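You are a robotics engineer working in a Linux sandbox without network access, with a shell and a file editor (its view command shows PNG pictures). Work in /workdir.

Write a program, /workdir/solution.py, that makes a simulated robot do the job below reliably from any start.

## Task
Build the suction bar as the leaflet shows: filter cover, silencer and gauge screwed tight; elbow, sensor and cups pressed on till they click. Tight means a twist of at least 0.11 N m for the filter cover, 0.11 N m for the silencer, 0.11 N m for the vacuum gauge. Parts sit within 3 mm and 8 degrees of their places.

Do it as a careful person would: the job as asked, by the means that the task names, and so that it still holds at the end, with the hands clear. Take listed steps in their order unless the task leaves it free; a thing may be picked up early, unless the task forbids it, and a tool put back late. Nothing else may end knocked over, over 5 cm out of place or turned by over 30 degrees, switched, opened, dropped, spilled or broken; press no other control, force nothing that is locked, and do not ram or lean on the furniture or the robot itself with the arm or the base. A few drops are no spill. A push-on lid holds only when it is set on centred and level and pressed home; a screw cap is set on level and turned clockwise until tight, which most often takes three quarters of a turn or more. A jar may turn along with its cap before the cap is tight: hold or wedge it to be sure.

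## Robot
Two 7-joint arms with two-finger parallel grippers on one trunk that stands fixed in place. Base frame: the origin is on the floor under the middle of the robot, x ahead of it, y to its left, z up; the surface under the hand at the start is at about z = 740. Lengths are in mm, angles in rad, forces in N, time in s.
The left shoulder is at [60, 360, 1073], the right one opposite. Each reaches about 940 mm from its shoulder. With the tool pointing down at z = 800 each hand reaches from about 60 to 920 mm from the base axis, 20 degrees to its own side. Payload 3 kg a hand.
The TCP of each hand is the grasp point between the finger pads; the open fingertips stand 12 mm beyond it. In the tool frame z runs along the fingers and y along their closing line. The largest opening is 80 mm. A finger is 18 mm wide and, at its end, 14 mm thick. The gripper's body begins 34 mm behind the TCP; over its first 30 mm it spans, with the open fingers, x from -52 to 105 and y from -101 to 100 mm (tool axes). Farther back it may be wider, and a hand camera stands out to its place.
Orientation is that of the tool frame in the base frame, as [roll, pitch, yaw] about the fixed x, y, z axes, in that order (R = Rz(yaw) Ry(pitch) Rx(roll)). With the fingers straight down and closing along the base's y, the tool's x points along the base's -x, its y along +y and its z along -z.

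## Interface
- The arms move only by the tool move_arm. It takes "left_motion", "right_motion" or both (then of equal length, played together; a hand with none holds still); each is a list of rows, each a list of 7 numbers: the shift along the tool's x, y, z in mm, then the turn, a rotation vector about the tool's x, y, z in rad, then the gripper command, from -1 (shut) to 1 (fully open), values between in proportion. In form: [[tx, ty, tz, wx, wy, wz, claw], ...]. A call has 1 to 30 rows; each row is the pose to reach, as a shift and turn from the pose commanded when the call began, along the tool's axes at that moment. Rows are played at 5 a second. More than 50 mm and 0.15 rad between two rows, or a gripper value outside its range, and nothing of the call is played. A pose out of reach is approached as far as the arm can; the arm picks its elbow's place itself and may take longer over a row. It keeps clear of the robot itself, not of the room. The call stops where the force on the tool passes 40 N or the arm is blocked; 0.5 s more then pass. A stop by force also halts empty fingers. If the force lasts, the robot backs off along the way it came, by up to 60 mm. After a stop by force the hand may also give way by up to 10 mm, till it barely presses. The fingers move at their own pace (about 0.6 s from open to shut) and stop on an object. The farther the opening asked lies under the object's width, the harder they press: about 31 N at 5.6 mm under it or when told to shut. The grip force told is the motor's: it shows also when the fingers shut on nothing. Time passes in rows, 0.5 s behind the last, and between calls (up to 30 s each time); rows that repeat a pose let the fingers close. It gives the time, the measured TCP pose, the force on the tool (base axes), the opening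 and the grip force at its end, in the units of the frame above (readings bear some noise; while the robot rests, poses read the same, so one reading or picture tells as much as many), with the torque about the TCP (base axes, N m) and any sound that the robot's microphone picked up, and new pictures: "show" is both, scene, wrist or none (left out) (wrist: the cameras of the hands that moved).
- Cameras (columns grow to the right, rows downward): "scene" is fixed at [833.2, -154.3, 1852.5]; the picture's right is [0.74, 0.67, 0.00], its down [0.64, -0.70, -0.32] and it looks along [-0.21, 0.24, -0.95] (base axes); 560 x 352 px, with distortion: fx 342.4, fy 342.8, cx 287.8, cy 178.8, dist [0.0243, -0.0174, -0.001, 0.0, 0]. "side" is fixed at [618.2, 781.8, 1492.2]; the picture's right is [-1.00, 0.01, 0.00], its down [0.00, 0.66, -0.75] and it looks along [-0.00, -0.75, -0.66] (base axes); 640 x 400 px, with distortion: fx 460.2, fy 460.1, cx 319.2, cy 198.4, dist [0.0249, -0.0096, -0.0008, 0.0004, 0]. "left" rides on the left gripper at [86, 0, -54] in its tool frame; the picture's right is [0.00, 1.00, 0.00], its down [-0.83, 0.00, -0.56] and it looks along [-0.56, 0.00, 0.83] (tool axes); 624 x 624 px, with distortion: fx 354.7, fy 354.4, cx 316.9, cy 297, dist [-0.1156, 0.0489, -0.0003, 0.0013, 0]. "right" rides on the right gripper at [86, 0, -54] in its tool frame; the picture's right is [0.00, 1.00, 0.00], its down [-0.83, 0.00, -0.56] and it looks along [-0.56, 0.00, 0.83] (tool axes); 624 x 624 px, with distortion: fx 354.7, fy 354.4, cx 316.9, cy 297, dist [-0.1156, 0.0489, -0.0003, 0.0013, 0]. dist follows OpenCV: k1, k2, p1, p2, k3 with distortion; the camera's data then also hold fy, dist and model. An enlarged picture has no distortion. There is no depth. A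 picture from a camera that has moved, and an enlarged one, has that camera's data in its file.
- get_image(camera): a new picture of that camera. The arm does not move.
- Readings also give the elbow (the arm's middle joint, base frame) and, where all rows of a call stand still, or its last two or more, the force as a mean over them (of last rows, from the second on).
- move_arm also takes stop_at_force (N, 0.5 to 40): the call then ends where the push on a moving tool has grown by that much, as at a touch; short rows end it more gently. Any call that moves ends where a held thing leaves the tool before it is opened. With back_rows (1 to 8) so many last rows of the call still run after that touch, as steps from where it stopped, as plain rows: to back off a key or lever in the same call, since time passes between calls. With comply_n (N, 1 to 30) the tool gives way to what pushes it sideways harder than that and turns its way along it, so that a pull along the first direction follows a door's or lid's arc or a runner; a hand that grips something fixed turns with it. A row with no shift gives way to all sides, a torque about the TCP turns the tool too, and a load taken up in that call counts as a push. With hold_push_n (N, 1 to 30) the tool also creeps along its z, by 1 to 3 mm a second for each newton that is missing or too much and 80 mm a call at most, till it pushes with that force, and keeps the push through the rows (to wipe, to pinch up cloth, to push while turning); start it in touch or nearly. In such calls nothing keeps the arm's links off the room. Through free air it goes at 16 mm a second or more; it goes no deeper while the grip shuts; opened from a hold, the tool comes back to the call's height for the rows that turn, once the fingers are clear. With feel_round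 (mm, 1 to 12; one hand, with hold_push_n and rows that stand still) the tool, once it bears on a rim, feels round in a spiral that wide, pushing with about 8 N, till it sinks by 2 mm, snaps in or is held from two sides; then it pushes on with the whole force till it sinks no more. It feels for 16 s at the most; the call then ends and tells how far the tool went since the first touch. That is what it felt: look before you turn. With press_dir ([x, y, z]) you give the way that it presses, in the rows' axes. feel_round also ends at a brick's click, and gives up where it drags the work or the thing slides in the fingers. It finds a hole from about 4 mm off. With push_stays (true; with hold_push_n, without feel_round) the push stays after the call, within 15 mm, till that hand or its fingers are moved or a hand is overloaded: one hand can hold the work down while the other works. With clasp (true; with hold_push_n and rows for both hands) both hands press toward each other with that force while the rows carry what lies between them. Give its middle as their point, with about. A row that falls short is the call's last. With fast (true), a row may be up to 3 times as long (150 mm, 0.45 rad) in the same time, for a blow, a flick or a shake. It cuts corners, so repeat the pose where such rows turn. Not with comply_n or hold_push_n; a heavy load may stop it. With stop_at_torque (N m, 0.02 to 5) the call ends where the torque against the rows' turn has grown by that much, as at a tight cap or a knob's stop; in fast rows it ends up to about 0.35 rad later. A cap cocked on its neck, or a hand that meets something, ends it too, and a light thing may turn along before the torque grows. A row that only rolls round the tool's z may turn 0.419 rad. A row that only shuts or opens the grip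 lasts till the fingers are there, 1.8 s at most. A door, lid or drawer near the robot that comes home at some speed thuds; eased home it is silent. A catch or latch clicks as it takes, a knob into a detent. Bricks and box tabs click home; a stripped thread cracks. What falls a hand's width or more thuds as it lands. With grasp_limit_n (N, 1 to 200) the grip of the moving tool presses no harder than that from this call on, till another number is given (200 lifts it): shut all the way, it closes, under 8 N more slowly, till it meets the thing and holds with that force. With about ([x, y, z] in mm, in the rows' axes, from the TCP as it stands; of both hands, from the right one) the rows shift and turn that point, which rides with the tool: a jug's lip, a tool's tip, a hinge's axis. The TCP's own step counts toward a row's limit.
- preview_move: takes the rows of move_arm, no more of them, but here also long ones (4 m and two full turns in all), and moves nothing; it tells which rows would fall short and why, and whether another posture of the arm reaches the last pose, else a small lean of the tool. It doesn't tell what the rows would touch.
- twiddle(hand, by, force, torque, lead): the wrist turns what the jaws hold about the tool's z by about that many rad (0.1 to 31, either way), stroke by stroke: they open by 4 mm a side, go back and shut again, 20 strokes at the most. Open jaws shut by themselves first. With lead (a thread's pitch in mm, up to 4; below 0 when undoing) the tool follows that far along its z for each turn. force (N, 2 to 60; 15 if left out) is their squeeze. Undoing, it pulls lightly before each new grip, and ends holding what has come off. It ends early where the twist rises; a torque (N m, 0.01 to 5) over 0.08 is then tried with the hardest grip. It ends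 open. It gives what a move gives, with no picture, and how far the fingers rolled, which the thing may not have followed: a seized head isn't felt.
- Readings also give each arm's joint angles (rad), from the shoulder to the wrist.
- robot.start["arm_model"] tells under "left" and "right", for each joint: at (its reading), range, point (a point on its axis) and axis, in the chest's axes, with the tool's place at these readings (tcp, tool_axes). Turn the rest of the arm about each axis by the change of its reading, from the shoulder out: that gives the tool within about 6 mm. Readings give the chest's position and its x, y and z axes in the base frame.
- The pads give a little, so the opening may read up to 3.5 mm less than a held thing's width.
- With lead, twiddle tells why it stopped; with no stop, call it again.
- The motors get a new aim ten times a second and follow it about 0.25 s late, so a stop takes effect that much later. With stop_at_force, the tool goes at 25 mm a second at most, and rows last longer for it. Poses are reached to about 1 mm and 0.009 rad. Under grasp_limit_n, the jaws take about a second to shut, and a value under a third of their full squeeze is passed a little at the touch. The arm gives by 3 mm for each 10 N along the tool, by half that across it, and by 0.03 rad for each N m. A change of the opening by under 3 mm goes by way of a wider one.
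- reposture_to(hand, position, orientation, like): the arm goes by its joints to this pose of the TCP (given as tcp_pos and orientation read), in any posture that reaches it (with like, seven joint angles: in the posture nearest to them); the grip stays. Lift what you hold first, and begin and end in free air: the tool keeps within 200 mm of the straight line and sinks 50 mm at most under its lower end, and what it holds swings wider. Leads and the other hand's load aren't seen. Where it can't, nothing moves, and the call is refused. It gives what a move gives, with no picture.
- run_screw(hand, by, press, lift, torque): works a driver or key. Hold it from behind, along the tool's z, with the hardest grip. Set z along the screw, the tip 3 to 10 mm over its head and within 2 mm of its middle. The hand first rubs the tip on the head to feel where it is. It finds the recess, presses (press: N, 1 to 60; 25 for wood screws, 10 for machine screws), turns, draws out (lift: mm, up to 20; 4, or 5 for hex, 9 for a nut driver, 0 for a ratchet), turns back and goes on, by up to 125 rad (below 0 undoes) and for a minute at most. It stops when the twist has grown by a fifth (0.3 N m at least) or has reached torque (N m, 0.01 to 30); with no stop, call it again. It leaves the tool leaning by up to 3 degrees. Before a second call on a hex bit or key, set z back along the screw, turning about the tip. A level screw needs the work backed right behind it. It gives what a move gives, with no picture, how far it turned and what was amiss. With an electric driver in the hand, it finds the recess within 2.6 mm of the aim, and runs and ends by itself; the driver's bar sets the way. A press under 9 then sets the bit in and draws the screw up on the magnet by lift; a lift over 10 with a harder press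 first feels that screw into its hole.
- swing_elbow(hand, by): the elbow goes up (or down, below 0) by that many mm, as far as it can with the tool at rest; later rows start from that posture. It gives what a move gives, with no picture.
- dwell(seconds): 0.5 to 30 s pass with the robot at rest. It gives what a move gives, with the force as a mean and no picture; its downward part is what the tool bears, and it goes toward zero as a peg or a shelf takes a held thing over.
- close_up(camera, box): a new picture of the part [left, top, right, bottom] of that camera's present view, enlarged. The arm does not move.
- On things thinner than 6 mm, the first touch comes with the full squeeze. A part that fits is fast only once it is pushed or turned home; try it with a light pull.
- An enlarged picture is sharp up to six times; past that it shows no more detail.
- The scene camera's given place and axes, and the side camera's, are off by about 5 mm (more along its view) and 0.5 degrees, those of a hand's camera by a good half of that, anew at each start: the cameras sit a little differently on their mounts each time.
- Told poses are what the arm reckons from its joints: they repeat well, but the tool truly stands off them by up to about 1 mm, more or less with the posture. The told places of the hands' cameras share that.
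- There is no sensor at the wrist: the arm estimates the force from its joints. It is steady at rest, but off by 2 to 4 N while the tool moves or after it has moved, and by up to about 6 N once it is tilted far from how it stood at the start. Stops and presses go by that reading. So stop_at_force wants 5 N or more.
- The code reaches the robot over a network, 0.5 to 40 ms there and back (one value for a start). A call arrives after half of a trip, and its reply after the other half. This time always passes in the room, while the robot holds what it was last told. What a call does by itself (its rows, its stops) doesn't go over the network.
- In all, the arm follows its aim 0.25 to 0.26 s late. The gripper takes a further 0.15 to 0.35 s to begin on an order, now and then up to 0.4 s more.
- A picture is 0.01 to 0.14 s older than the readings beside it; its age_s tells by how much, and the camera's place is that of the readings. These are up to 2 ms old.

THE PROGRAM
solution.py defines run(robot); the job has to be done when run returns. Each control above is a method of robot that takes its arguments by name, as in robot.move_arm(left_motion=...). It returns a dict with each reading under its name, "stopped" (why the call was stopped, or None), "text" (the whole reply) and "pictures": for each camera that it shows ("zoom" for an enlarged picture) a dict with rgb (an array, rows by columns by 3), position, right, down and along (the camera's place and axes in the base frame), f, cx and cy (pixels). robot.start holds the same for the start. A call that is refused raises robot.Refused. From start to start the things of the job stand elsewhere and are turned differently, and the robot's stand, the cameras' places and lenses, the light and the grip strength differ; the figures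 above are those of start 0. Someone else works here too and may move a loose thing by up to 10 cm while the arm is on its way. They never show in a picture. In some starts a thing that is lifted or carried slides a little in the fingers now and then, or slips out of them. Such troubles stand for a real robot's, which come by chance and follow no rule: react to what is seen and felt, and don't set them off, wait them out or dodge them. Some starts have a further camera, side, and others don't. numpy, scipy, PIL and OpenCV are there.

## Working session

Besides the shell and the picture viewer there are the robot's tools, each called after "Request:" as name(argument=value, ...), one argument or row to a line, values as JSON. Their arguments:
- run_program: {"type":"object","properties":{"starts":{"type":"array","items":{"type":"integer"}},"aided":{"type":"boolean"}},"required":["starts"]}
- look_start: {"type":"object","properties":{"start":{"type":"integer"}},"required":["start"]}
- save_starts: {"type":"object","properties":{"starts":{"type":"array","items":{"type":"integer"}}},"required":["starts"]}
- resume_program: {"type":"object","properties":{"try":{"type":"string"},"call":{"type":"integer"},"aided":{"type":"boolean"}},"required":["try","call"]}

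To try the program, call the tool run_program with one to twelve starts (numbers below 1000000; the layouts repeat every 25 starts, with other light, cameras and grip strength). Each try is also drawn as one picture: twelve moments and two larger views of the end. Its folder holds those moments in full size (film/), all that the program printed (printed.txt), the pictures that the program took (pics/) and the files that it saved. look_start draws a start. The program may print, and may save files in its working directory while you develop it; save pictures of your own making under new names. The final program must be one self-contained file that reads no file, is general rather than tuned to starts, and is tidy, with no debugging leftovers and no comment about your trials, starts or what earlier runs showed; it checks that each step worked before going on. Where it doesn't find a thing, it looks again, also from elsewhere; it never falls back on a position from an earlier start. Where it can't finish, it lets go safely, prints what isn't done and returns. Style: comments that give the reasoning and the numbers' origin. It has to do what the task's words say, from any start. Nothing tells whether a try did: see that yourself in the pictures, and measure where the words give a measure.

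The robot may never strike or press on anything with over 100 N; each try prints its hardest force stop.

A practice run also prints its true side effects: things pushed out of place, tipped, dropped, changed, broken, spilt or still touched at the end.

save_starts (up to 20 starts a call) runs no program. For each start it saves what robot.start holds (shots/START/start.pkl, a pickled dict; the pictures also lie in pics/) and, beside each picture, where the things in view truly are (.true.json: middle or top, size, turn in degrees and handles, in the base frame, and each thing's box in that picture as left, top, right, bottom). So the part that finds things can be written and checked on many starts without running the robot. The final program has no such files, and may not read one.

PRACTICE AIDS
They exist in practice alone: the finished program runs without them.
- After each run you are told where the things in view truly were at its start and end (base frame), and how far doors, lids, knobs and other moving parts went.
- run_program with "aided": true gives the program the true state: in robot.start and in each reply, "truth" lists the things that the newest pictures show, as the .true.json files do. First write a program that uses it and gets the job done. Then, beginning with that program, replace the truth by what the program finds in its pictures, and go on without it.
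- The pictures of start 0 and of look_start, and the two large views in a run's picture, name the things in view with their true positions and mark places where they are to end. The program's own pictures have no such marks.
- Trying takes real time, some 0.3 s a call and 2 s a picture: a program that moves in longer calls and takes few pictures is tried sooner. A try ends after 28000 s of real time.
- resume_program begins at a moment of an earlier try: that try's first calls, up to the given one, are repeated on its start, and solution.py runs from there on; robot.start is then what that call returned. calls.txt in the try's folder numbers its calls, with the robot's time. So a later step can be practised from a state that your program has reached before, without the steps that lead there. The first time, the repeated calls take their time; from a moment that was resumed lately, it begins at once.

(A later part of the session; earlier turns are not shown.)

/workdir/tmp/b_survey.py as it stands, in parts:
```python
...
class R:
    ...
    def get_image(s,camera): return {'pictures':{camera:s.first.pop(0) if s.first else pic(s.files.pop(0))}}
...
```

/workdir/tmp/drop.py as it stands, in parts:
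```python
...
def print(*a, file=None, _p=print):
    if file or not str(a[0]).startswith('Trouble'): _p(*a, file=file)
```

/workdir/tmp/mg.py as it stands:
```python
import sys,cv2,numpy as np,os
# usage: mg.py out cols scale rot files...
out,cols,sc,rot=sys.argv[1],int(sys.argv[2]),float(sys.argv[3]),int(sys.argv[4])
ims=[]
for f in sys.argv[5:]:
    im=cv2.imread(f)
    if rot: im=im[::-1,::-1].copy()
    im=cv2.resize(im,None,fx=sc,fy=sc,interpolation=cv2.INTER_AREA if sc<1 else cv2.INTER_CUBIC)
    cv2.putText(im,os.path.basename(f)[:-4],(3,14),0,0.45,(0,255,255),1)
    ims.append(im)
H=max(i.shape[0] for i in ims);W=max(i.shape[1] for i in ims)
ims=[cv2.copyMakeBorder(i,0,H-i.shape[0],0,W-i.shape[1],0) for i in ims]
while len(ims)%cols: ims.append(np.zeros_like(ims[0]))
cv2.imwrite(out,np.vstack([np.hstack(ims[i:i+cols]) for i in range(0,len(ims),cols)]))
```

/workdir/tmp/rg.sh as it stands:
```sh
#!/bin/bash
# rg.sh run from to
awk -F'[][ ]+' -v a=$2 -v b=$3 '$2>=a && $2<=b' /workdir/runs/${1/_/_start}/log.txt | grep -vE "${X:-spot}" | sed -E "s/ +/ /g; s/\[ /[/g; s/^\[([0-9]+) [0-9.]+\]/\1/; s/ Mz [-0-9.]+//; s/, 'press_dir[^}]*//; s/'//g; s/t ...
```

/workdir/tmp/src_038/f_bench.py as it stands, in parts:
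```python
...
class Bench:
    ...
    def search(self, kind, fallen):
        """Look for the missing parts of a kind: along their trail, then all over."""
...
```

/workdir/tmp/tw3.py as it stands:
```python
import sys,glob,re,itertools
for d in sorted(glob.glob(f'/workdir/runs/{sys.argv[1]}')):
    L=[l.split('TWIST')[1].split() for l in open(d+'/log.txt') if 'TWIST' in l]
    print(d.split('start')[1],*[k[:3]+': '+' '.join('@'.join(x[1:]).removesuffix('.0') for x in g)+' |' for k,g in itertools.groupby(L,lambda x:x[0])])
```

```bash
cd /workdir; for d in runs/039*; do echo $d $(grep HOLDS $d/log.txt | sed 's/.*HOLDS//'); done; python tmp/sum.py '039*'; W=190 X=' swing |spot gauge|grasp_limit_n: 200|w 79|w 80' tmp/rg.sh 039_224 318 430 | tail -75
```

```text
runs/039_start201 cover 0.21 0.06 = 0.15 silencer -0.06 0.10 = -0.16 gauge 0.43 0.02 = 0.41
runs/039_start202 cover 0.04 -0.02 = 0.06 silencer 0.02 -0.04 = 0.05 gauge 0.24 0.11 = 0.13
runs/039_start203 cover 0.40 0.16 = 0.24 silencer 0.15 0.05 = 0.10 gauge 0.08 -0.06 = 0.13
runs/039_start220 cover 0.32 0.13 = 0.19 silencer 0.17 -0.02 = 0.19 gauge 0.33 -0.12 = 0.45
runs/039_start221 cover 0.34 0.12 = 0.22 silencer 0.26 0.17 = 0.09 gauge 0.49 0.01 = 0.48
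runs/039_start222 cover 0.22 0.04 = 0.17 silencer 0.12 0.09 = 0.03 gauge 0.17 0.02 = 0.15
runs/039_start223 cover 0.24 0.05 = 0.20 silencer -0.04 0.04 = -0.08 gauge 0.17 0.16 = 0.01
runs/039_start224 cover 0.26 0.04 = 0.22 silencer 0.12 -0.01 = 0.13
039_201 snaps 6 [512  844] END cpu 115 MB 404 401:feel 452:B0.66 489:down
039_202 snaps 6 [544  927] END cpu 155 MB 419 82:H-spring0.70 171:B0.65 193:feel 412:feel 503:down 514:STOP(the held thing left the tool) 514:T 526:I-cup0.85
039_203 snaps 6 [525  878] END cpu 115 MB 405 79:R-spring0.54 87:ERR-H-spring[-0.6 0.4 -2.8] 93:S-springF0.70 128:feel 419:feel 504:down
039_220 snaps 6 [518  856] END cpu 116 MB 401 62:R-spring0.53 62:ERR-R-spring[-3.3 -0.2 2.1] 86:H-spring0.71 146:B0.67 275:feel 489:ERR-R-cup[1.2 1.9 2.9] 497:down
039_221 snaps 6 [518  852] END cpu 116 MB 418 82:ERR-H-spring[-0.2 0.7 -2.8] 405:feel 481:feel 496:down
039_222 snaps 6 [576 1078] END cpu 241 MB 439 67:THUD 67:STOP(the held thing left the tool) 67:T 89:I-spri0.55 96:ERR-H-spring[-2.8 -0.2 1.6] 99:down 110:I-spri0.58 464:feel 555:down
039_223 snaps 6 [523  862] END cpu 114 MB 413 75:R-spring0.49 273:feel 410:feel 501:down
039_224 snaps 0 [428  932] END cpu 284 MB 423 73:R-spring0.50 73:ERR-R-spring[-0.1 -1. 3.5] 322:STOP(the held thing left the tool) 322:T 337:I-gaug0.79 344:T 356:I-gaug0.78 360:T 370:I-gaug0.78 380:down 391:I-gaug0.25 400:I-gaug0.84 406:T 419:I-gaug0.83 425:T
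323 mv r 1 [673.6 -42.9 877.2] yaw 0.23 F [1.7 -1. -0.9] J3 0.18 w 46.6 0.0 {grasp_limit_n: 200} 
324 mv r 3 [673.3 -43.7 917.1] yaw 0.23 F [1.8 -0.2 -1.1] J3 0.20 w 46.6 0.0 
324 SEARCH gauge True [673.5 -42.5 873.4]
337 IDENT gauge 0.79 [640.7 10.3 762.6] s180 13s 
337 SEARCHED missing 0 [640.7 10.3 762.6] s180 
337 == SEAT 12 gauge
337 PLAN right cost 13.5 [640.7 10.2 773.6] [170. 48.] w 18+14 uplean -132
340 mv r 26 [638.2 10.3 858.1] yaw -0.17 F [1.4 -0.8 -0.8] J3 -0.45 w 31.8 0.0 
341 mv r 1 [638.3 10.7 826.3] yaw -0.17 F [2.5 -0.7 -1.2] J3 -0.48 w 31.8 0.1 
342 RELOC gauge 0.93 [641.8 10.2 762.8] [1.1 -0.1 0.2 0. -0.1 -0.5] 
343 mv r 1 [638.7 10.4 821.6] yaw -0.17 F [1.7 -0.3 -0.1] J3 -0.48 w 31.8 0.0 
344 mv r 2 [639.5 10.3 781.6] yaw -0.17 F [0.4 0.3 2.6] J3 -0.48 w 31.8 0.0 {@force: 10.0} STOP F 
344 TROUBLE the hand does not get down to it
345 mv r 1 [639.4 10.5 781.6] yaw -0.17 F [0.8 0.6 2.1] J3 -0.48 w 31.8 0.0 {grasp_limit_n: 200} 
346 mv r 3 [639.5 10.1 820.7] yaw -0.17 F [1.8 -0.8 -2.4] J3 -0.47 w 31.8 0.0 
346 SEARCH gauge True [641.8 10.2 762.8]
347 mv r 15 [560.9 -480.3 982.8] yaw -0.97 F [1.9 0.3 -0.3] J3 -0.48 w 31.8 0.0 
356 IDENT gauge 0.78 [641. 10.3 763.3] s180 13s 
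356 SEARCHED missing 0 [641. 10.3 763.3] s180 
356 == SEAT 12 gauge
356 PLAN left cost 17.2 [641. 10.3 774.3] [-100. 48.] w 18+14 uplean -132
357 mv l 23 [640.2 6.8 827. ] yaw 1.40 F [-1.7 -1.2 -0.6] J3 -0.13 w 32.6 0.0 
358 RELOC gauge 0.93 [641.2 11.2 762.9] [0.2 0.9 -0.4 0.1 -0. 0.5] 
359 mv l 1 [640.7 8. 821.4] yaw 1.40 F [-2.5 -0.5 -0.7] J3 -0.13 w 32.6 0.1 
360 mv l 1 [641.5 7.5 781.3] yaw 1.40 F [-1.3 -0.8 6.9] J3 -0.12 w 32.6 0.0 {@force: 10.0} 
360 TROUBLE the hand does not get down to it
361 mv l 1 [641.5 7.5 781.3] yaw 1.40 F [-1.2 -1.1 7.1] J3 -0.12 w 32.6 0.0 {grasp_limit_n: 200} 
362 mv l 3 [641.1 8. 821.4] yaw 1.40 F [-2.4 -1.9 -0.8] J3 -0.12 w 32.6 0.1 
362 SEARCH gauge True [641.2 11.2 762.9]
370 IDENT gauge 0.78 [641.3 10.2 763.4] s180 12s 
370 SEARCHED missing 0 [641.3 10.2 763.4] s180 
370 == SEAT 12 gauge
370 PLAN left cost 19.9 [641.3 10.2 759.4] [-30. -26.] w 40+14 uplean 154
371 mv l 13 [639.9 10.7 813.6] yaw 2.62 F [-0.6 -0.2 1.7] J3 -0.01 w 53.6 0.1 
372 RELOC gauge 0.77 [640.9 9.6 763.6] [-0.4 -0.7 0.2 0. 0. -1.1] 
373 mv l 1 [639.6 10.6 808.3] yaw 2.62 F [-0.9 0. 1.2] J3 -0.02 w 53.6 0.0 
374 mv l 2 [639.5 10.4 763.2] yaw 2.62 F [-0.6 -0.3 0.4] J3 -0.02 w 53.6 0.0 {@force: 10.0} 
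375 mv l 1 [639.5 10.5 763.2] yaw 2.62 F [0.5 -1. 0.4] J3 -0.02 w 38.9 39.2 
376 mv l 2 [639.6 10.6 787.8] yaw 2.62 F [-1.4 0. -0.2] J3 -0.02 w 38.9 39.2 
376 BERTH [564. 2. 758.9] s90 y180
378 mv l 15 [563.4 1.8 815.4] yaw 2.94 F [-2.3 1.7 -0.4] J3 0.04 w 38.9 39.1 
379 mv l 1 [563.5 2.6 771.1] yaw 2.94 F [-1.3 -0.3 1.3] J3 0.04 w 38.9 38.9 {@force: 10.0} 
380 mv l 5 [563.7 2.9 765.4] yaw 2.94 F [-0.8 1.1 2.7] J3 0.05 w 38.9 39.2 {@force: 7.0} STOP F 
380 DOWN [564.1 2.6 764. ] s116 [-11.3 37.7]
381 mv l 1 [563.7 2.9 765.4] yaw 2.94 F [-0.8 1.4 2.3] J3 0.05 w 47.0 0.0 {grasp_limit_n: 200} 
382 mv l 3 [564. 3.2 804.9] yaw 2.94 F [-1.1 -0.3 1.2] J3 0.05 w 47.0 0.0 
391 IDENT gauge 0.25 [528.7 5.1 742.1] s137 32s 
391 SEARCH gauge True [564.1 2.6 764. ]
400 IDENT gauge 0.84 [523.9 3.2 755.3] s180 10s 
400 SEARCHED missing 0 [523.9 3.2 755.3] s180 
400 == SEAT 12 gauge
400 PLAN right cost 12.8 [524. 3.3 766.3] [170. 48.] w 18+14 uplean -132
403 mv r 14 [520.5 3.1 818.1] yaw -0.17 F [0.7 0.9 -1.4] J3 -0.07 w 31.8 0.0 
404 RELOC gauge 0.82 [524.4 3.1 755. ] [0.5 -0.2 -0.3 0.1 -0.1 -0.7] 
405 mv r 1 [521.1 2.6 814. ] yaw -0.17 F [1.3 0.3 0.4] J3 -0.07 w 31.8 0.0 
406 mv r 2 [521.8 3.8 773.6] yaw -0.18 F [1.2 -0.4 1.4] J3 -0.07 w 31.8 0.0 {@force: 10.0} STOP F 
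406 TROUBLE the hand does not get down to it
407 mv r 1 [520.9 3.2 773.7] yaw -0.18 F [1.3 -0.1 -0.2] J3 -0.07 w 31.8 0.0 {grasp_limit_n: 200} 
408 mv r 3 [520.4 3. 813.3] yaw -0.18 F [0.7 -0.8 -1.7] J3 -0.06 w 31.8 0.1 
408 SEARCH gauge True [524.4 3.1 755. ]
409 mv r 14 [560.2 -480. 985.4] yaw -1.07 F [0.6 1.5 -0.1] J3 -0.45 w 31.8 0.0 
419 IDENT gauge 0.83 [523.5 3.6 755.1] s179 11s 
419 SEARCHED missing 0 [523.5 3.6 755.1] s179 
419 == SEAT 12 gauge
419 PLAN right cost 16.3 [523.5 3.7 766.1] [80. 48.] w 18+14 uplean -132
422 mv r 14 [522.9 6.1 817.5] yaw -1.75 F [1.2 -0.1 -0.2] J3 -0.03 w 31.8 0.0 
423 RELOC gauge 0.83 [524. 2.2 755. ] [0.5 -1.4 -0.2 0.1 0. 1.7] 
424 mv r 1 [523.7 4.9 812.8] yaw -1.74 F [0.8 -0.1 0.8] J3 -0.03 w 31.8 0.0 
425 mv r 1 [524. 5.1 773.4] yaw -1.74 F [2.9 0.4 2.1] J3 -0.03 w 31.8 0.1 {@force: 10.0} STOP F 
425 TROUBLE the hand does not get down to it
426 mv r 1 [524. 5.1 773.4] yaw -1.74 F [3. 0.1 2.6] J3 -0.03 w 31.8 0.0 {grasp_limit_n: 200} 
427 mv r 3 [523.4 4.3 813.1] yaw -1.74 F [0.4 1.3 -1.7] J3 -0.03 w 31.8 0.1 
428 mv r 14 [561.2 -479.1 983.3] yaw -2.64 F [0.2 -1.3 -0.1] J3 -0.38 w 31.8 0.1 
428 TRUTH coil spring [834.0, 186.0, 789.0] -89.0 0; brass bush [834.0, 185.0, 813.0] -90.0 0; coil spring [834.0, 95.0, 789.0] -100.0 0; brass bush [834.0, 95.0, 813.0] -100.0 0; coil sprin
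428 END cpu 284.668673912 MB 423
```

```bash
cd /workdir && ls runs/039_start224/*gauge*.jpg; python tmp/mg.py tmp/s1.png 1 1 0 $(ls runs/039_start224/*ident_gauge*.jpg | tail -4)
```

```text
runs/039_start224/o317_reloc_gauge.jpg
runs/039_start224/o337_ident_gauge.jpg
runs/039_start224/o342_reloc_gauge.jpg
runs/039_start224/o356_ident_gauge.jpg
runs/039_start224/o358_reloc_gauge.jpg
runs/039_start224/o370_ident_gauge.jpg
runs/039_start224/o372_reloc_gauge.jpg
runs/039_start224/o377_held_gauge.jpg
runs/039_start224/o391_ident_gauge.jpg
runs/039_start224/o400_ident_gauge.jpg
runs/039_start224/o404_reloc_gauge.jpg
runs/039_start224/o419_ident_gauge.jpg
runs/039_start224/o423_reloc_gauge.jpg
```

View /workdir/tmp/s1.png

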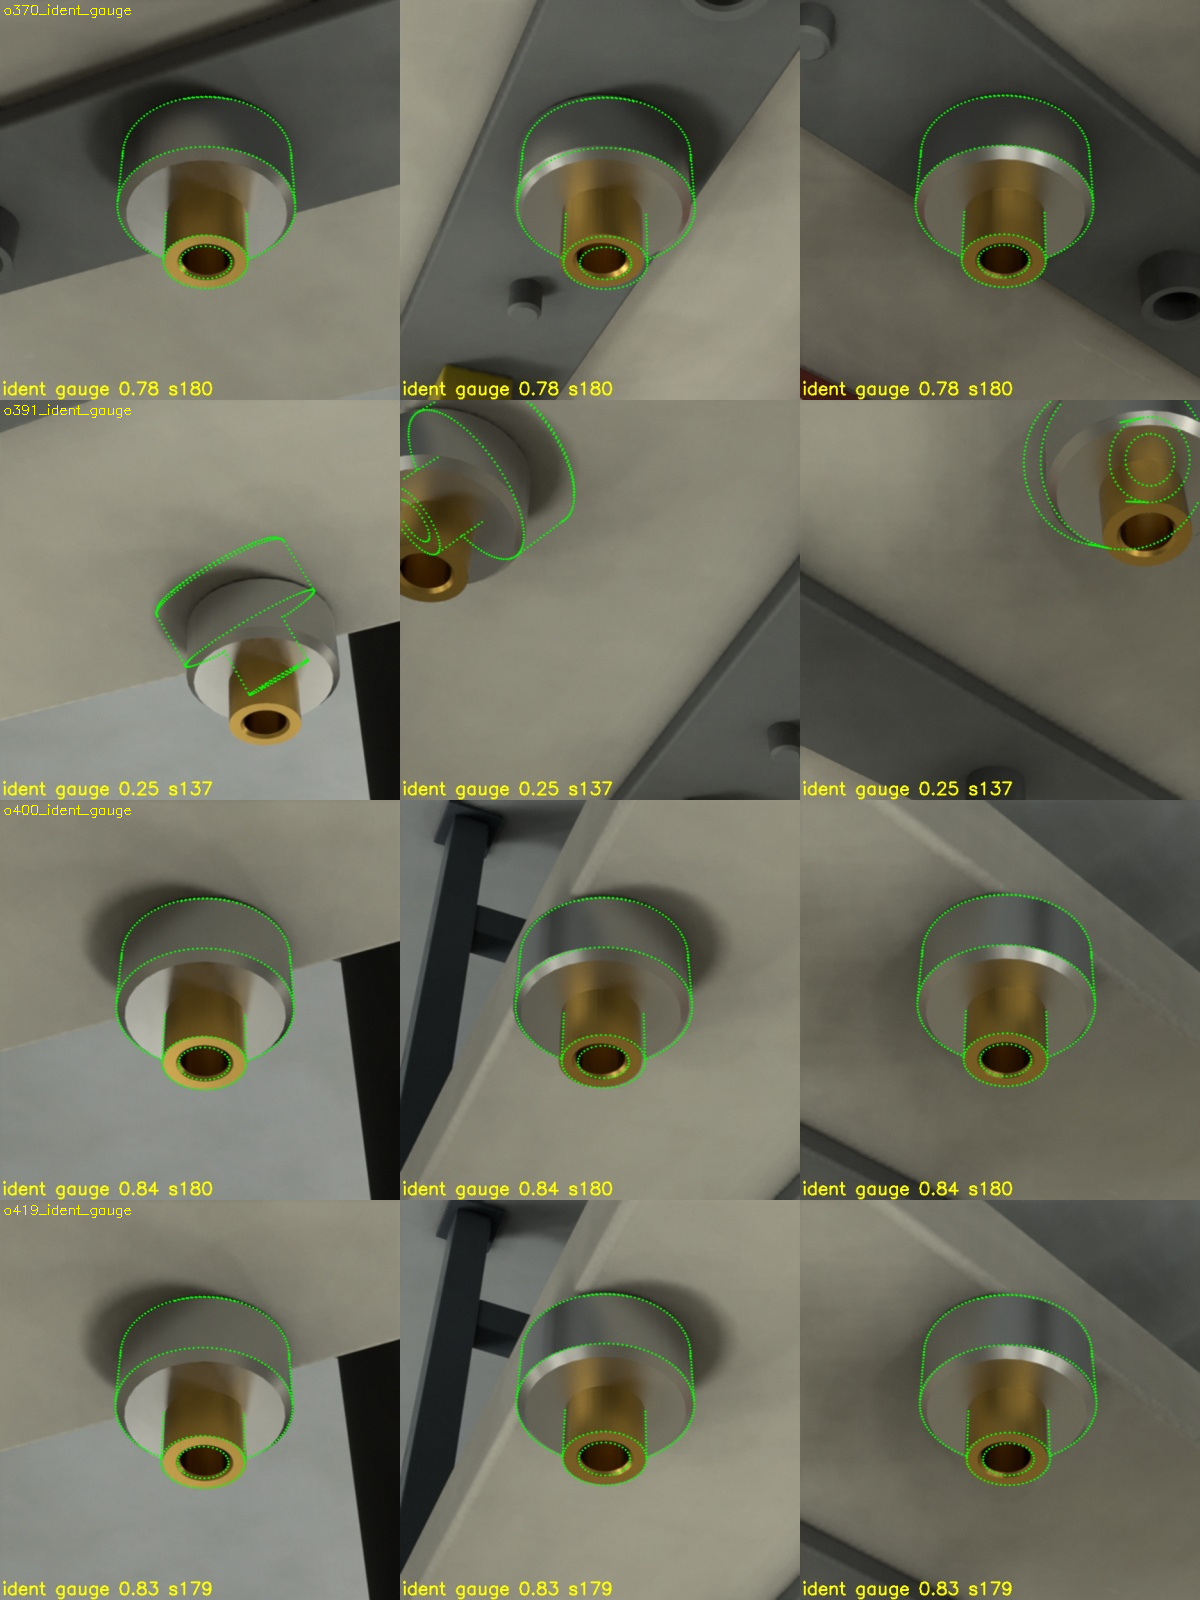

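```bash
cd /workdir && grep -l "silencer.*TRUE" runs/*/log.txt | tr '\n' ' '; grep -h "TWIST silencer" runs/*/log.txt | awk 'NF>5' | head; python tmp/tw3.py '039*'; python - <<'E'
import pickle,glob
for d in ['runs/039_start221','runs/039_start223']:
    f=open(d+'/rec.pkl','rb'); last=None
    while True:
        try: r=pickle.load(f)
        except EOFError: break
        n=tuple(t['name'].split()[-1][:3] for t in r['truth'] or [])
        if n!=last: print(d[-3:],r['n'],r['tag'],len(n),' '.join(n))
        last=n
print(r['truth'][0])
E
W=200 tmp/rg.sh 039_223 296 312
```

```text
201 cov: S0.07@101 S0.09@101 e0.29@97 | sil: S0.04 S0.18 e0.29 | gau: S0.00 S0.08 e0.28 |
202 cov: S0.03@112 S0.22@110 e0.29@109 | sil: S0.71 S0.55 S0.06 e0.30 | gau: S0.04 S0.28 S0.27 S0.06 e0.29 |
203 cov: S0.02@142 S0.05@143 e0.29@138 | sil: S0.25 S0.21 e0.30 | gau: S0.04 S0.10 e0.29 |
220 cov: S0.03@44 S0.15@41 e0.29@39 | sil: S0.04 S0.20 e0.28 | gau: S0.07 S0.09 e0.28 |
221 cov: S0.06@107 S0.12@108 e0.28@103 | sil: S0.01 S0.22 e0.28 | gau: S0.01 S0.07 e0.28 |
222 cov: S0.08@120 S0.06@118 e0.29@115 | sil: S3.17 S0.13 e0.29 | gau: S0.05 S0.16 e0.29 |
223 cov: S0.12@103 S0.09@103 e0.28@99 | sil: S0.02 S0.55 S0.09 e0.29 | gau: S0.01 S0.18 e0.29 |
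224 cov: S0.03@106 S0.07@109 e0.28@104 | sil: S0.13 S0.36 S0.05 e0.29 |
221 27 state 16 spr bus spr bus spr bus spr bus fil car cup cup cup cup elb cov
223 27 state 16 spr bus spr bus spr bus spr bus fil car cup cup cup cup elb cov
{'name': 'coil spring', 'centre': [834.0, 185.0, 789.0], 'size': [17.0, 16.0, 30.0], 'yaw': -113.0, 'tilt': 0, 'foot_top_z': [774.0, 804.0]}
296 TWIST silencer S0.55
297 mv l 30 [787.8 49.4 810.3] yaw -2.49 F [0.8 1.7 -1.8] J3 -0.11 w 29.5 21.9 {@torque: 0.3} STOP the torque grew by the amount asked 
298 TWIST silencer S0.09
299 mv l 6 [788.9 49.9 810.2] yaw -2.78 F [0.1 0.9 -1.3] J3 -0.07 w 29.3 22.1 
300 TWIST silencer e0.29
301 mv l 1 [788.9 49.9 810.1] yaw -2.79 F [-0.6 1.7 -1.7] J3 -0.07 w 37.2 0.1 
```

```bash
cd /workdir && grep -E "^\[(28[89]|29[0-9]|30[0-9]|31[0-9]|32[0-2]) " runs/039_start223/log.txt | cut -c1-190; sed -n '296,320p' runs/039_start223/calls.txt | tr '\n' ';'; cat > solution.py <<'E'
import numpy as np
def run(robot):
    def names(r): return ' '.join(t['name'].split()[-1][:3] + ('@%d' % t['yaw'] if 'sil' in t['name'] else '') for t in r.get('truth') or [])
    print('start', names(robot.start))
    for c in ('left', 'scene', 'side', 'right', 'left'):
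        try: print(c, names(robot.get_image(camera=c)))
        except robot.Refused as e: print(c, e)
    print('zoom', names(robot.close_up(camera='left', box=[250, 300, 380, 430])))
    print('zoom', names(robot.close_up(camera='scene', box=[0, 0, 50, 50])))
    print('dwell', names(robot.dwell(seconds=0.5)))
    for s in ('wrist', 'scene', 'both'): print(s, names(robot.move_arm(left_motion=[[0, 0, 0, 0, 0, 0, -1]], show=s)))
E
```

```text
[288  482.4]      mv l 1 [788.1  50.2 811. ] yaw -1.83 F [0.3 0.2 0.1] J3 -0.23  Mz 0.01 w 29.5 13.7 {'grasp_limit_n': 15}  
[289  484.9]      mv l 10 [788.1  49.7 809.8] yaw 0.63 F [-3.3  0.6  1.4] J3 0.32  Mz 0.17 w 29.5 13.5   
[290  486.6]      mv l 1 [788.1  49.7 809.8] yaw 0.63 F [ 1.   1.6 -1.4] J3 0.32  Mz 0.01 w 36.5 0.0   
[291  489.1]      mv l 10 [788.2  49.6 809.8] yaw -1.83 F [-0.1  1.9 -1.8] J3 -0.21  Mz 0.01 w 36.5 0.1   
[292  490.3]      mv l 1 [788.2  49.9 809.7] yaw -1.83 F [-0.3  2.3 -1.6] J3 -0.21  Mz 0.06 w 29.0 22.0 {'grasp_limit_n': 30}  
[293  491.1]      mv l 30 [788.3  50.1 810.1] yaw -1.85 F [-0.5  1.4 -0.8] J3 -0.21  Mz -0.06 w 29.3 21.6 {'stop_at_torque': 0.3} STOP  the torque grew by the amount asked 
[294  491.1]   TWIST silencer S0.02
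[295  492.9]      mv l 30 [787.8  49.4 810.3] yaw -2.40 F [1.8 2.  0.7] J3 -0.13  Mz 0.03 w 29.3 21.7 {'stop_at_torque': 0.3} STOP  the torque grew by the amount asked 
[296  492.9]   TWIST silencer S0.55
[297  493.9]      mv l 30 [787.8  49.4 810.3] yaw -2.49 F [ 0.8  1.7 -1.8] J3 -0.11  Mz -0.01 w 29.5 21.9 {'stop_at_torque': 0.3} STOP  the torque grew by the amount asked 
[298  493.9]   TWIST silencer S0.09
[299  495.6]      mv l 6 [788.9  49.9 810.2] yaw -2.78 F [ 0.1  0.9 -1.3] J3 -0.07  Mz 0.14 w 29.3 22.1   
[300  495.6]   TWIST silencer e0.29
[301  516.9]      mv l 1 [788.9  49.9 810.1] yaw -2.79 F [-0.6  1.7 -1.7] J3 -0.07  Mz -0.05 w 37.2 0.1   
[317  516.9]   HOLDS silencer -0.04 0.04 = -0.08
[318  537.7]      mv l 1 [788.9  49.9 810.2] yaw -2.79 F [ 0.5  1.1 -1.6] J3 -0.07  Mz 0.13 w 37.2 0.0 {'grasp_limit_n': 200}  
[319  538.8]      mv l 3 [788.6  49.9 850. ] yaw -2.79 F [-0.3  0.  -1.1] J3 -0.07  Mz -0.06 w 37.2 0.1   
[320  538.8]   SEATED silencer True q 0.86 [-0.2 -0.   0.1] tilt 0.1  
[320  538.8] == SEAT 12 gauge
[320  538.8]   PLAN right cost 4.0 [670.2 -68.7 775.4] [220.   0.] w 40+14  uplean -0
[321  543.2]      mv l 14 [560.9 480.4 984.7] yaw -2.15 F [ 0.9  0.8 -1.7] J3 -0.38  Mz 0.04 w 37.2 0.1   
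[322  546.1]      mv r 12 [670.7 -67.5 829.6] yaw 0.69 F [0.2 2.9 0.7] J3 0.22  Mz 0.17 w 54.0 0.0   
296 492.9 s get_image;297 493.9 s move_arm;298 493.9 s get_image;299 495.6 s move_arm;300 495.6 s get_image;301 498.2 s dwell;302 500.7 s dwell;303 503.2 s dwell;304 505.7 s dwell;305 508.2 s dwell;306 510.7 s dwell;307 513.2 s dwell;308 515.8 s dwell;309 516.9 s move_arm;310 519.4 s dwell;311 521.9 s dwell;312 524.4 s dwell;313 526.9 s dwell;314 529.4 s dwell;315 532.0 s dwell;316 534.5 s dwell;317 537.0 s dwell;318 537.7 s move_arm;319 538.8 s move_arm;320 538.8 s close_up;
```

Request:
resume_program(
  try="039_start223",
  call=299,
  aided=true,
)

```text
start 223: the program ran to its end; ended at 499 s after 11 calls; force stops 0; side effects: bar silencer is still touched; picture: runs/040_start223/film.png
truly, at the start (base frame, mm): coil spring middle [636.0, 383.0, 763.0], turned -93.0 degrees; brass bush middle [634.0, 331.0, 757.0], turned -93.0 degrees; coil spring middle [682.0, 381.0, 763.0], turned -93.0 degrees; brass bush middle [680.0, 329.0, 757.0], turned -93.0 degrees; coil spring middle [728.0, 379.0, 763.0], turned -93.0 degrees; brass bush middle [726.0, 327.0, 757.0], turned -93.0 degrees; coil spring middle [774.0, 376.0, 763.0], turned -93.0 degrees; brass bush middle [772.0, 324.0, 757.0], turned -93.0 degrees; white filter middle [686.0, 171.0, 761.0], turned -94.0 degrees; ejector cartridge middle [678.0, 51.0, 766.0], turned -94.0 degrees; suction cup middle [686.0, -252.0, 765.0], turned -92.0 degrees; suction cup middle [776.0, -256.0, 765.0], turned -92.0 degrees; suction cup middle [683.0, -330.0, 765.0], turned -92.0 degrees; suction cup middle [773.0, -334.0, 765.0], turned -92.0 degrees; air elbow middle [691.0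, 237.0, 763.0], turned -94.0 degrees; filter cover middle [682.0, 111.0, 769.0], turned -94.0 degrees
truly, at the end (base frame, mm): coil spring middle [834.0, 185.0, 789.0], turned -113.0 degrees; brass bush middle [834.0, 186.0, 813.0], turned -53.0 degrees; coil spring middle [834.0, 95.0, 789.0], turned -113.0 degrees; brass bush middle [834.0, 95.0, 813.0], turned -113.0 degrees; coil spring middle [834.0, 5.0, 789.0], turned -123.0 degrees; brass bush middle [834.0, 4.0, 813.0], turned -113.0 degrees; coil spring middle [835.0, -86.0, 789.0], turned -120.0 degrees; brass bush middle [834.0, -86.0, 813.0], turned -122.0 degrees; suction cup middle [686.0, -252.0, 765.0], turned -92.0 degrees; suction cup middle [776.0, -256.0, 765.0], turned -92.0 degrees; suction cup middle [683.0, -330.0, 765.0], turned -92.0 degrees; suction cup middle [773.0, -334.0, 765.0], turned -92.0 degrees; air elbow middle [691.0, 237.0, 763.0], turned -94.0 degrees; filter cover middle [788.0, 132.0, 792.0], turned 100.0 degrees; silencer middle [788.0, 50.0, 798.0], turned 31.0 degrees; vacuum gauge middle [670.0, -68.0, 764.0], turned -94.0 degrees
start spr bus spr bus spr bus spr bus fil car cup cup cup cup elb cov
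left spr bus spr bus spr bus spr bus fil car cup cup cup cup elb cov
scene spr bus spr bus spr bus spr bus fil car cup cup cup cup elb cov
side spr bus spr bus spr bus spr bus fil car cup cup cup cup elb cov
right spr bus spr bus spr bus spr bus cup cup cup cup elb cov sil@31 gau
left spr bus spr bus spr bus spr bus cup cup cup cup elb cov sil@31 gau
zoom spr bus spr bus spr bus spr bus cup cup cup cup elb cov sil@31 gau
zoom spr bus spr bus spr bus spr bus cup cup cup cup elb cov sil@31 gau
dwell spr bus spr bus spr bus spr bus cup cup cup cup elb cov sil@31 gau
wrist spr bus spr bus spr bus spr bus cup cup cup cup elb cov sil@31 gau
scene spr bus spr bus spr bus spr bus cup cup cup cup elb cov sil@31 gau
both spr bus spr bus spr bus spr bus cup cup cup cup elb cov sil@31 gau
```

```bash
cd /workdir && cat > solution.py <<'E'
import numpy as np
def run(robot):
    H = 'left'
    for c in ('left', 'scene', 'side', 'right'):
        try: robot.get_image(camera=c)
        except robot.Refused as e: pass
    def st(r): return '%d/%.2f' % ([t['yaw'] for t in r['truth'] if 'sil' in t['name']][0], r[H + '_moment'][2]) + str(r.get('heard') or '')
    def mv(rows, claw=-1, **k): return robot.move_arm(**{H + '_motion': [[0, 0, 0, 0, 0, float(a), claw] for a in rows]}, **k)
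    print('open', st(mv([0], claw=0)))
    for lim in (15, 30):
        mv([-0.4, -0.8, -1.2], claw=0); r = mv([0], grasp_limit_n=lim); print('shut', lim, r[H + '_gripper_force'], st(r))
        print(*[st(mv([0.05])) for _ in range(24)])
    print('undo', *[st(mv([-0.025])) for _ in range(16)])
    print('redo', *[st(mv([0.025])) for _ in range(30)])
    for i in range(6):
        a = st(mv([0.09])); print('rest', a, *[st(robot.dwell(seconds=s)) for s in (0.5, 1, 3, 10)])
E
```

```text
(no output)
```

Request:
resume_program(
  try="039_start223",
  call=299,
  aided=true,
)

```text
start 223: the program ran to its end; ended at 673 s after 133 calls; force stops 0; side effects: bar silencer is still touched; picture: runs/041_start223/film.png
truly, at the start (base frame, mm): coil spring middle [636.0, 383.0, 763.0], turned -93.0 degrees; brass bush middle [634.0, 331.0, 757.0], turned -93.0 degrees; coil spring middle [682.0, 381.0, 763.0], turned -93.0 degrees; brass bush middle [680.0, 329.0, 757.0], turned -93.0 degrees; coil spring middle [728.0, 379.0, 763.0], turned -93.0 degrees; brass bush middle [726.0, 327.0, 757.0], turned -93.0 degrees; coil spring middle [774.0, 376.0, 763.0], turned -93.0 degrees; brass bush middle [772.0, 324.0, 757.0], turned -93.0 degrees; white filter middle [686.0, 171.0, 761.0], turned -94.0 degrees; ejector cartridge middle [678.0, 51.0, 766.0], turned -94.0 degrees; suction cup middle [686.0, -252.0, 765.0], turned -92.0 degrees; suction cup middle [776.0, -256.0, 765.0], turned -92.0 degrees; suction cup middle [683.0, -330.0, 765.0], turned -92.0 degrees; suction cup middle [773.0, -334.0, 765.0], turned -92.0 degrees; air elbow middle [691.0, 237.0, 763.0], turned -94.0 degrees; filter cover middle [682.0, 111.0, 769.0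], turned -94.0 degrees
truly, at the end (base frame, mm): coil spring middle [834.0, 185.0, 789.0], turned -113.0 degrees; brass bush middle [834.0, 186.0, 813.0], turned -53.0 degrees; coil spring middle [834.0, 95.0, 789.0], turned -113.0 degrees; brass bush middle [834.0, 95.0, 813.0], turned -113.0 degrees; coil spring middle [834.0, 5.0, 789.0], turned -123.0 degrees; brass bush middle [834.0, 4.0, 813.0], turned -113.0 degrees; coil spring middle [835.0, -86.0, 789.0], turned -120.0 degrees; brass bush middle [834.0, -86.0, 813.0], turned -122.0 degrees; suction cup middle [686.0, -252.0, 765.0], turned -92.0 degrees; suction cup middle [776.0, -256.0, 765.0], turned -92.0 degrees; suction cup middle [683.0, -330.0, 765.0], turned -92.0 degrees; suction cup middle [773.0, -334.0, 765.0], turned -92.0 degrees; air elbow middle [691.0, 237.0, 763.0], turned -94.0 degrees; filter cover middle [788.0, 132.0, 792.0], turned 100.0 degrees; silencer middle [788.0, 50.0, 798.0], turned 31.0 degrees; vacuum gauge middle [670.0, -68.0, 764.0], turned -94.0 degrees
open 31/0.00
shut 15 13.4 31/-0.05
31/0.14 31/0.20 31/0.18 31/0.23 31/0.19 31/0.15 31/0.22 31/0.26 31/0.08 31/0.09 31/0.16 31/0.13 31/0.25 31/0.24 31/0.16 31/0.11 31/0.24 31/0.08 31/0.10 31/0.16 31/0.11 31/0.09 31/0.02 31/0.24
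shut 30 21.7 39/-0.01
36/0.24 36/0.36 33/0.24 31/0.24 31/0.32 31/0.42 31/0.35 31/0.35 31/0.36 31/0.35 31/0.36 31/0.31 31/0.12 31/0.13 31/0.15 31/0.43 31/0.42 31/0.34 31/0.31 31/0.36 31/0.31 31/0.15 31/0.17 31/0.22
undo 32/-0.09 33/-0.09 34/-0.07 36/-0.13 37/-0.15 39/-0.09 40/-0.17 42/-0.17 43/-0.11 44/-0.12 46/-0.12 47/-0.13 49/0.02 50/-0.06 52/-0.04 53/-0.01
redo 52/0.04 51/0.06 49/0.08 48/0.01 47/0.09 45/0.07 44/0.10 43/0.12 41/0.18 40/0.18 38/0.26 37/0.26 36/0.22 35/0.26 33/0.20 32/0.22 31/0.26 31/0.30 31/0.30 31/0.21 31/0.21 31/0.33 31/0.30 31/0.37 31/0.30 31/0.39 31/0.38 31/0.41 31/0.28 31/0.22
rest 31/0.19 31/0.19 31/0.15 31/0.16 31/0.08
rest 31/0.06 31/0.04 31/-0.01 31/-0.01 31/-0.01
rest 31/0.38 31/0.26 31/0.09 31/0.06 31/0.09
rest 31/0.34 31/0.35 31/0.36 31/0.29 31/0.25
rest 31/0.23 31/0.18 31/0.17 31/0.18 31/0.15
rest 31/0.09 31/0.08 31/-0.03 31/-0.06 31/-0.08
```

```bash
cd /workdir && python - <<'E'
import glob,re,collections
C=collections.defaultdict(set)
for f in sorted(glob.glob('runs/*/log.txt')):
    for l in open(f):
        m=re.search(r'IDENT (\w+) ([\d.]+) \[.*\] s(\d+) ',l)
        if m and float(m[2])>.45: C[m[1],int(round(int(m[3])/30)*30)].add(f[5:8]+'_'+f.split('start')[1].split('/')[0])
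for k in sorted(C): print(k,len(C[k]),sorted(C[k])[-5:])
E
cat tmp/b_plan.py; cat tmp/lib.py; cat tmp/drop.py; cat tmp/ed.py
```

```text
('bush', 0) 2 ['028_44', '028_45']
('bush', 90) 2 ['028_45', '036_56']
('cartridge', 0) 1 ['028_45']
('cartridge', 90) 2 ['028_44', '028_45']
('cover', 0) 1 ['028_45']
('cover', 90) 1 ['028_45']
('cup', 0) 4 ['028_44', '028_45', '036_55', '039_202']
('cup', 60) 1 ['028_45']
('elbow', 0) 1 ['028_45']
('elbow', 90) 2 ['028_44', '028_45']
('filter', 0) 1 ['028_45']
('filter', 90) 1 ['028_44']
('gauge', 0) 3 ['028_44', '028_45', '036_57']
('gauge', 90) 2 ['028_44', '036_57']
('gauge', 180) 2 ['028_44', '039_224']
('sensor', 0) 3 ['028_44', '028_45', '036_52']
('sensor', 90) 1 ['028_45']
('sensor', 150) 1 ['028_45']
('silencer', 0) 1 ['028_45']
('silencer', 90) 1 ['028_45']
('spring', 0) 2 ['028_44', '028_45']
('spring', 90) 2 ['028_45', '039_222']
# planner benchmark with ideal execution: b_plan.py N [kinds]
exec(open('/workdir/tmp/lib.py').read())
import os,collections,multiprocessing
S=list(pickle.load(open('/workdir/tmp/states.pkl','rb')).values())
class PH(Hand):
    stance=None
    def __init__(s,name):
        s.name=name; s.outward=1 if name=='left' else -1; s.shoulder=np.array([60,360*s.outward,1073.]); s.stance=np.array([560,480*s.outward,980,0,0.])
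def scene(seed,kinds):
    rng=np.random.default_rng(seed); st=S[rng.integers(len(S))]
    i=rng.choice([i for i,s in enumerate(SEATS) if not kinds or s.kind.name.split()[-1] in kinds]); seat=SEATS[i]; kind=seat.kind
    b=Bench.__new__(Bench); b.bar=st['bar']; b.scenery=st['scenery']; b.bare=st['bare']; b.trail={}; b.trays=st['trays']; b.failed=[]; b.hands=[PH('right'),PH('left')]
    b.loose=[Part(KN[n],T) for n,T in st['loose']]; b.fitted={}
    for s in SEATS[:i+1]:
        p=min([p for p in b.loose if p.kind is s.kind],key=lambda p:p.T[0,3]); b.loose.remove(p)
        if s is not seat: b.fitted[s]=Part(s.kind,b.home(s),s)
    a,c=p.T[:2,3],b.home(seat)[:2,3]
    way=along(np.c_[[a,(min(a[0],735),np.clip(a[1],-170,270)+.01),(735,c[1]),c],[0]*4],5)[0][:,:2]
    tree=KDTree(b.obstacles().cloud)
    R=rests(kind,True); R=[T for T in R if slant(T)>.1] if rng.random()<.8 else R[:1]
    sl=sorted({round(slant(T),2) for T in R}); w=np.array([.3 if x>3 else 1 for x in sl]); x=rng.choice(sl,p=w/w.sum()); R=[T for T in R if round(slant(T),2)==x]
    while True:
        T0=spin(rng.uniform(0,7))@R[rng.integers(len(R))]; at=way[rng.integers(len(way))]+rng.normal(0,35,2); d=rng.normal(0,1,2); d/=norm(d)
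        for k in range(40):
            q=np.r_[at+2*k*d,0]; lv=0
            for size,T in [(BAR_SIZE,b.bar),*b.trays]:
                if np.max(np.abs(apply(inverse(T),q)[:2])-np.divide(size[:2],2))<0: lv=size[2]
            T=pose((*q[:2],b.table+lv))@T0; pts=apply(T,kind.shape.cloud)
            cl=b.obstacles().cloud; cl=cl[(cl[:,2]>b.table+lv+1)&(norm(cl[:,:2]-q[:2])<60)]
            inside=any(((np.abs(apply(inverse(B),pts)[:,:2])<np.divide(size[:2],2)).all(1)&(pts[:,2]<b.table+size[2]-.5)).any() for size,B in [(BAR_SIZE,b.bar),*b.trays])
            if not inside and (not len(cl) or cdist(cl,pts).min()>3.5) and q[0]>540: break
        else: continue
        break
    b.loose.append(Part(kind,T)); return b,seat,b.loose[-1]
class Sim(Job):
    def __init__(s,b): s.bench=b; s.log=[]; s.grasp=None
    def pick(s,g,*a): s.bench.loose.remove(g.part); s.grasp=g; g.hand.stance=g.stance; s.log.append(f"{g.hand.name[0]} w{g.width:.0f} l{np.degrees(g.stance[4]):.0f} c{g.cost:.0f}"); s.used=g.part
    def set_down(s,berth):
        g=s.grasp; _,st=easiest(g.hand,onto_table(berth)(g),g.width+PLAY,s.bench.obstacles(),g.hand.stance)
        T=tool_pose(st)@g.held; k=g.part.kind; g.hand.stance=st
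        R=[spin(a)@r for r in rests(k,True) for a in span(.13,.03)]
        r=min(R,key=lambda r:norm(r[:3,2]-T[:3,2])+.5*bool(k.period)*min(norm(r[:3,1]-T[:3,1]),norm(r[:3,1]+T[:3,1]) if k is SENSOR else 9))
        s.log.append(f"down {st[:2].round().astype(int)} l{np.degrees(st[4]):.0f} s{np.degrees(slant(T)):.0f}"); s.bench.loose.append(Part(k,pose((*k.middle(T)[:2],s.bench.table))@r))
    def set_on(s,seat): raise StopIteration
def one(a):
    seed,kinds=a; b,seat,part=scene(seed,kinds); j=Sim(b); p0=part.middle; s0=np.degrees(slant(part.T)); y0=np.degrees(bearing(part.T[:3,2])); t=time.time()
    others=[p for p in b.loose if p.kind is seat.kind and p is not part]
    for p in others: p.kind=copy.copy(p.kind)
    ok=False
    for n in range(5):
        try: j.attempt(seat)
        except StopIteration: ok=True; break
        except Trouble as e: j.log.append(str(e)); break
    return seed,seat.kind.name.split()[-1],ok,n,p0,s0,y0,j.log,time.time()-t
if __name__=='__main__':
    N=int(sys.argv[1]); kinds=sys.argv[2:]
    out=multiprocessing.Pool(2).map(one,[(i,kinds) for i in range(N)],4)
    c=collections.defaultdict(list)
    for seed,k,ok,n,p,s,y,log,t in sorted(out,key=SECOND):
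        c[k].append((ok,n))
        if not ok or t>40 or os.environ.get('V'): print(seed,k,p.round().astype(int),f's{s:.0f} y{y:.0f}',ok,int(t),' | '.join(log)[:130])
    print({k:f'{sum(o for o,_ in v)}/{len(v)} n{np.mean([n for _,n in v]):.1f}' for k,v in c.items()},sum(o[2] for o in out)/N,'t',np.mean([o[-1] for o in out]))
import glob,pickle,json,time,sys
for _f in sorted(glob.glob('/workdir/src/[a-z]_*.py')): exec(compile(open(_f).read(),_f,'exec'))
np.set_printoptions(precision=2,suppress=True,linewidth=170)
def truth(s):
    T={}
    for f in glob.glob(f'/workdir/shots/{s%25}/pics/*.true.json'):
        for t in json.load(open(f))['things']: T[(t['name'],tuple(t['centre']))]=t
    out=[]
    for t in T.values():
        n=t['name'].split()[-1]; c=np.array(t['centre'][:2]+[748.]); a=np.radians(t['yaw']); u=np.array([np.cos(a),np.sin(a),0])
        if n=='elbow': c=c+6*u
        out.append((n,c,a))
        if n=='cartridge': out+=[(m,c+60*(i+1)*u,a) for i,m in enumerate(['silencer','gauge','sensor'])]
    return out
def overlay(view,items,scale=1,text=''):
    im=np.clip(view.image,0,255).astype(np.uint8)[...,::-1].copy()
    im=cv2.resize(im,None,fx=scale,fy=scale,interpolation=cv2.INTER_CUBIC)
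    for k,(shape,T,*rest) in enumerate(items):
        _,px,_=view.outline(shape,T,rest[0] if rest else (),max(0.7,4/view.scale(T[:3,3])/scale))
        for p in (px+.5)*scale-.5: cv2.circle(im,tuple(int(round(x*8)) for x in p),6,[(0,255,0),(255,0,255),(0,255,255)][k%3],-1,cv2.LINE_AA,3)
    cv2.putText(im,text,(3,16),0,0.55,(0,255,255),1)
    return im
def montage(ims,cols,out='/workdir/tmp/a.png',sc=1):
    ims=[cv2.resize(i,None,fx=sc,fy=sc,interpolation=cv2.INTER_AREA) for i in ims]
    H=max(i.shape[0] for i in ims);W=max(i.shape[1] for i in ims)
    ims=[cv2.copyMakeBorder(i,0,H-i.shape[0],0,W-i.shape[1],0) for i in ims]
    while len(ims)%cols: ims.append(np.zeros_like(ims[0]))
    cv2.imwrite(out,np.vstack([np.hstack(ims[i:i+cols]) for i in range(0,len(ims),cols)]))
KN={k.name:k for k in KINDS}
def loadall(f):
    f=open(f,'rb')
    while True:
        try: r=pickle.load(f)
        except (EOFError,pickle.UnpicklingError): return
        yield from r if isinstance(r,list) else [r]
def recs(pattern,tags,kinds=None):
    out=[]
    for f in sorted(glob.glob(f'/workdir/runs/{pattern}/rec.pkl')):
        st=None
        for r in loadall(f):
            if r['tag']=='state': st=r
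            if r['tag'] in tags and (kinds is None or r.get('kind','').split()[-1] in kinds):
                r['run']=f.split('/')[-2].replace('start',''); r['state']=st; out.append(r)
    return out
def rview(r): return View(r['pic'],r['mount'],[(gripper_shape(r['w']),r['hand'])])
def rtruth(r,T=None):
    k=KN[r['kind']]; T=r['T'] if T is None else T
    c=[t for t in r['truth'] or [] if t['name'].split()[-1]==k.name.split()[-1]]
    return min(c,key=lambda t:norm(np.array(t['centre'])-k.middle(T))) if c else None
def rothers(r):
    st=r['state']; p=r['T'][:3,3]
    th=[(KN[n].shape,T) for n,T in st['loose'] if norm(T[:2,3]-p[:2])>12]+[(SEATS[i].kind.shape,T) for i,T in st['fitted']]
    return [(BAR,r['bar'])]+[(s,T) for s,T in th if norm(T[:2,3]-p[:2])<75]
def crop(im,view,point,mm,size=400,scale=1):
    c=(view.project(point)+.5)*scale; h=mm*view.scale(point)*scale
    M=np.array([[size/2/h,0,size/2-c[0]*size/2/h],[0,size/2/h,size/2-c[1]*size/2/h]])
    return cv2.warpAffine(im,M,(size,size),flags=cv2.INTER_LINEAR)
import functools
@functools.cache
def rwhite(run):
    run=run.replace('_','_start'); out={}
    for h in ('left','right'):
        f=sorted(glob.glob(f'/workdir/runs/{run}/pics/*_{h}.png'))
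        f=[x for x in f if not x.split('/')[-1].startswith('000')][2]
        v=View.__new__(View); v.image=cv2.GaussianBlur(cv2.imread(f)[...,::-1].astype(np.float32),(0,0),.8); out[h]=v.table_colour()
    return out
def rhand(r):
    if 'mount' in r: return 'right' if np.allclose(r['mount'],r['state']['mounts'][0]) else 'left'
    return 'left' if r['centre'][1]>0 else 'right'
def rview(r):
    w=r.get('white'); w=rwhite(r['run'])[rhand(r)] if w is None else w
    if r['tag']=='search':
        v=View(r['pic'],screens=[(gripper_shape(80),r['screens'])],white=w); v.T=r['VT']; return v
    v=View(r['pic'],r['mount'],[(gripper_shape(r['w']),r['hand'])],w); v.T=r.get('VT',v.T); return v
def rbench(r):
    b=Bench.__new__(Bench); st=r['state']; b.bar=r['bar']; b.scenery=st['scenery']; b.bare=st['bare']; b.trail={}; b.trays=st.get('trays',[]); b.failed=[]
    b.loose=[Part(KN[n],T) for n,T in st['loose'] if 'T' not in r or norm(T[:2,3]-r['T'][:2,3])>12]; b.fitted={SEATS[i]:Part(SEATS[i].kind,T,SEATS[i]) for i,T in st['fitted']}
    return b
class FakeHand:
    def __init__(s,r): s.v=rview(r); s.T=r['hand']; s.width=r['w']
    def look_closely(s,*a): return s.v


# ======================= injected drops =======================
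_P = 0.7
_rng = None; _done = set()
@_wrap(Job, 'carry')
def _(f, job, stance):
    global _rng
    _rng = _rng or np.random.default_rng(int(abs(job.bench.bar[0, 3]) * 1e4))
    if _S['seat'] not in _done:
        _done.add(_S['seat']); _S['drop'] = _rng.random() < (_P * 1.4 if 8 <= _S['seat'] <= 14 else _P * 0.7)
    try: return f(job, stance)
    finally: _S['drop'] = False
@_wrap(Hand, 'send')
def _(f, hand, moves, **k):
    if not (_S.get('drop') and hand.opening == 0 and len(moves) > 3): return f(hand, moves, **k)
    _S['drop'] = False; n = int(_rng.integers(1, len(moves))); claw = (hand.width + 8) / 40 - 1
    seq = list(moves[:n + 1]) + [moves[n]] * 8
    rows = [[float(v) for v in (*m, claw if n - 1 <= i < n + 4 else -1)] for i, m in enumerate(seq)]
    hand.reply = hand.robot.move_arm(**{f"{hand.name}_motion": rows}); hand.reply['stopped'] = 'dropped on purpose'; hand.aim = hand.T
    hand.robot.dwell(seconds=2); kind = SEATS[_S['seat']].kind
    tr = hand.robot.get_image(camera='scene').get('truth') or []
    _log('  DROP', kind.name, 'at', hand.T[:3, 3], *[f"{t['centre']} t{t['tilt']}" for t in tr if _short(kind) in t['name'] and t['tilt'] > 5])
    return hand.reply['stopped']
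@_wrap(Bench, 'lose')
def _(f, b, part):
    if _S['seat'] in _done: _S['lastT'] = part.T
    f(b, part)
_lost = set()
@_wrap(Job, 'complete')
def _(f, job, seat):
    if seat.at in _lost: return
    _S['seat'] = SEATS.index(seat) or -1
    _S.pop('lastT', 0)
    try: f(job, seat)
    except Trouble as e:
        _log('GAVE UP', SEATS.index(seat), e); _lost.add(seat.at); job.grasp and job.let_go()
        b = job.bench; b.loose = [p for p in b.loose if p.kind is not seat.kind or not (p.upset or p.seat)]; b.failed.clear()
        b.fitted[seat] = Part(seat.kind, _S.get('lastT', pose((0, 0, 0))), seat)
def print(*a, file=None, _p=print):
    if file or not str(a[0]).startswith('Trouble'): _p(*a, file=file)
def sub(f,a,b,c=1):
    f='/workdir/src/'+f if '/' not in f else f
    import glob
    f=glob.glob(f+'*')[0]
    s=open(f).read(); assert a in s,(f,a); open(f,'w').write(s.replace(a,b,c))
def between(f,a,b,new):
    """replace from the start of a up to (not including) b"""
    import glob
    f=glob.glob(('/workdir/src/'+f if '/' not in f else f)+'*')[0]
    s=open(f).read(); i=s.index(a); j=s.index(b,i+len(a)) if b else len(s); open(f,'w').write(s[:i]+new+s[j:])
```

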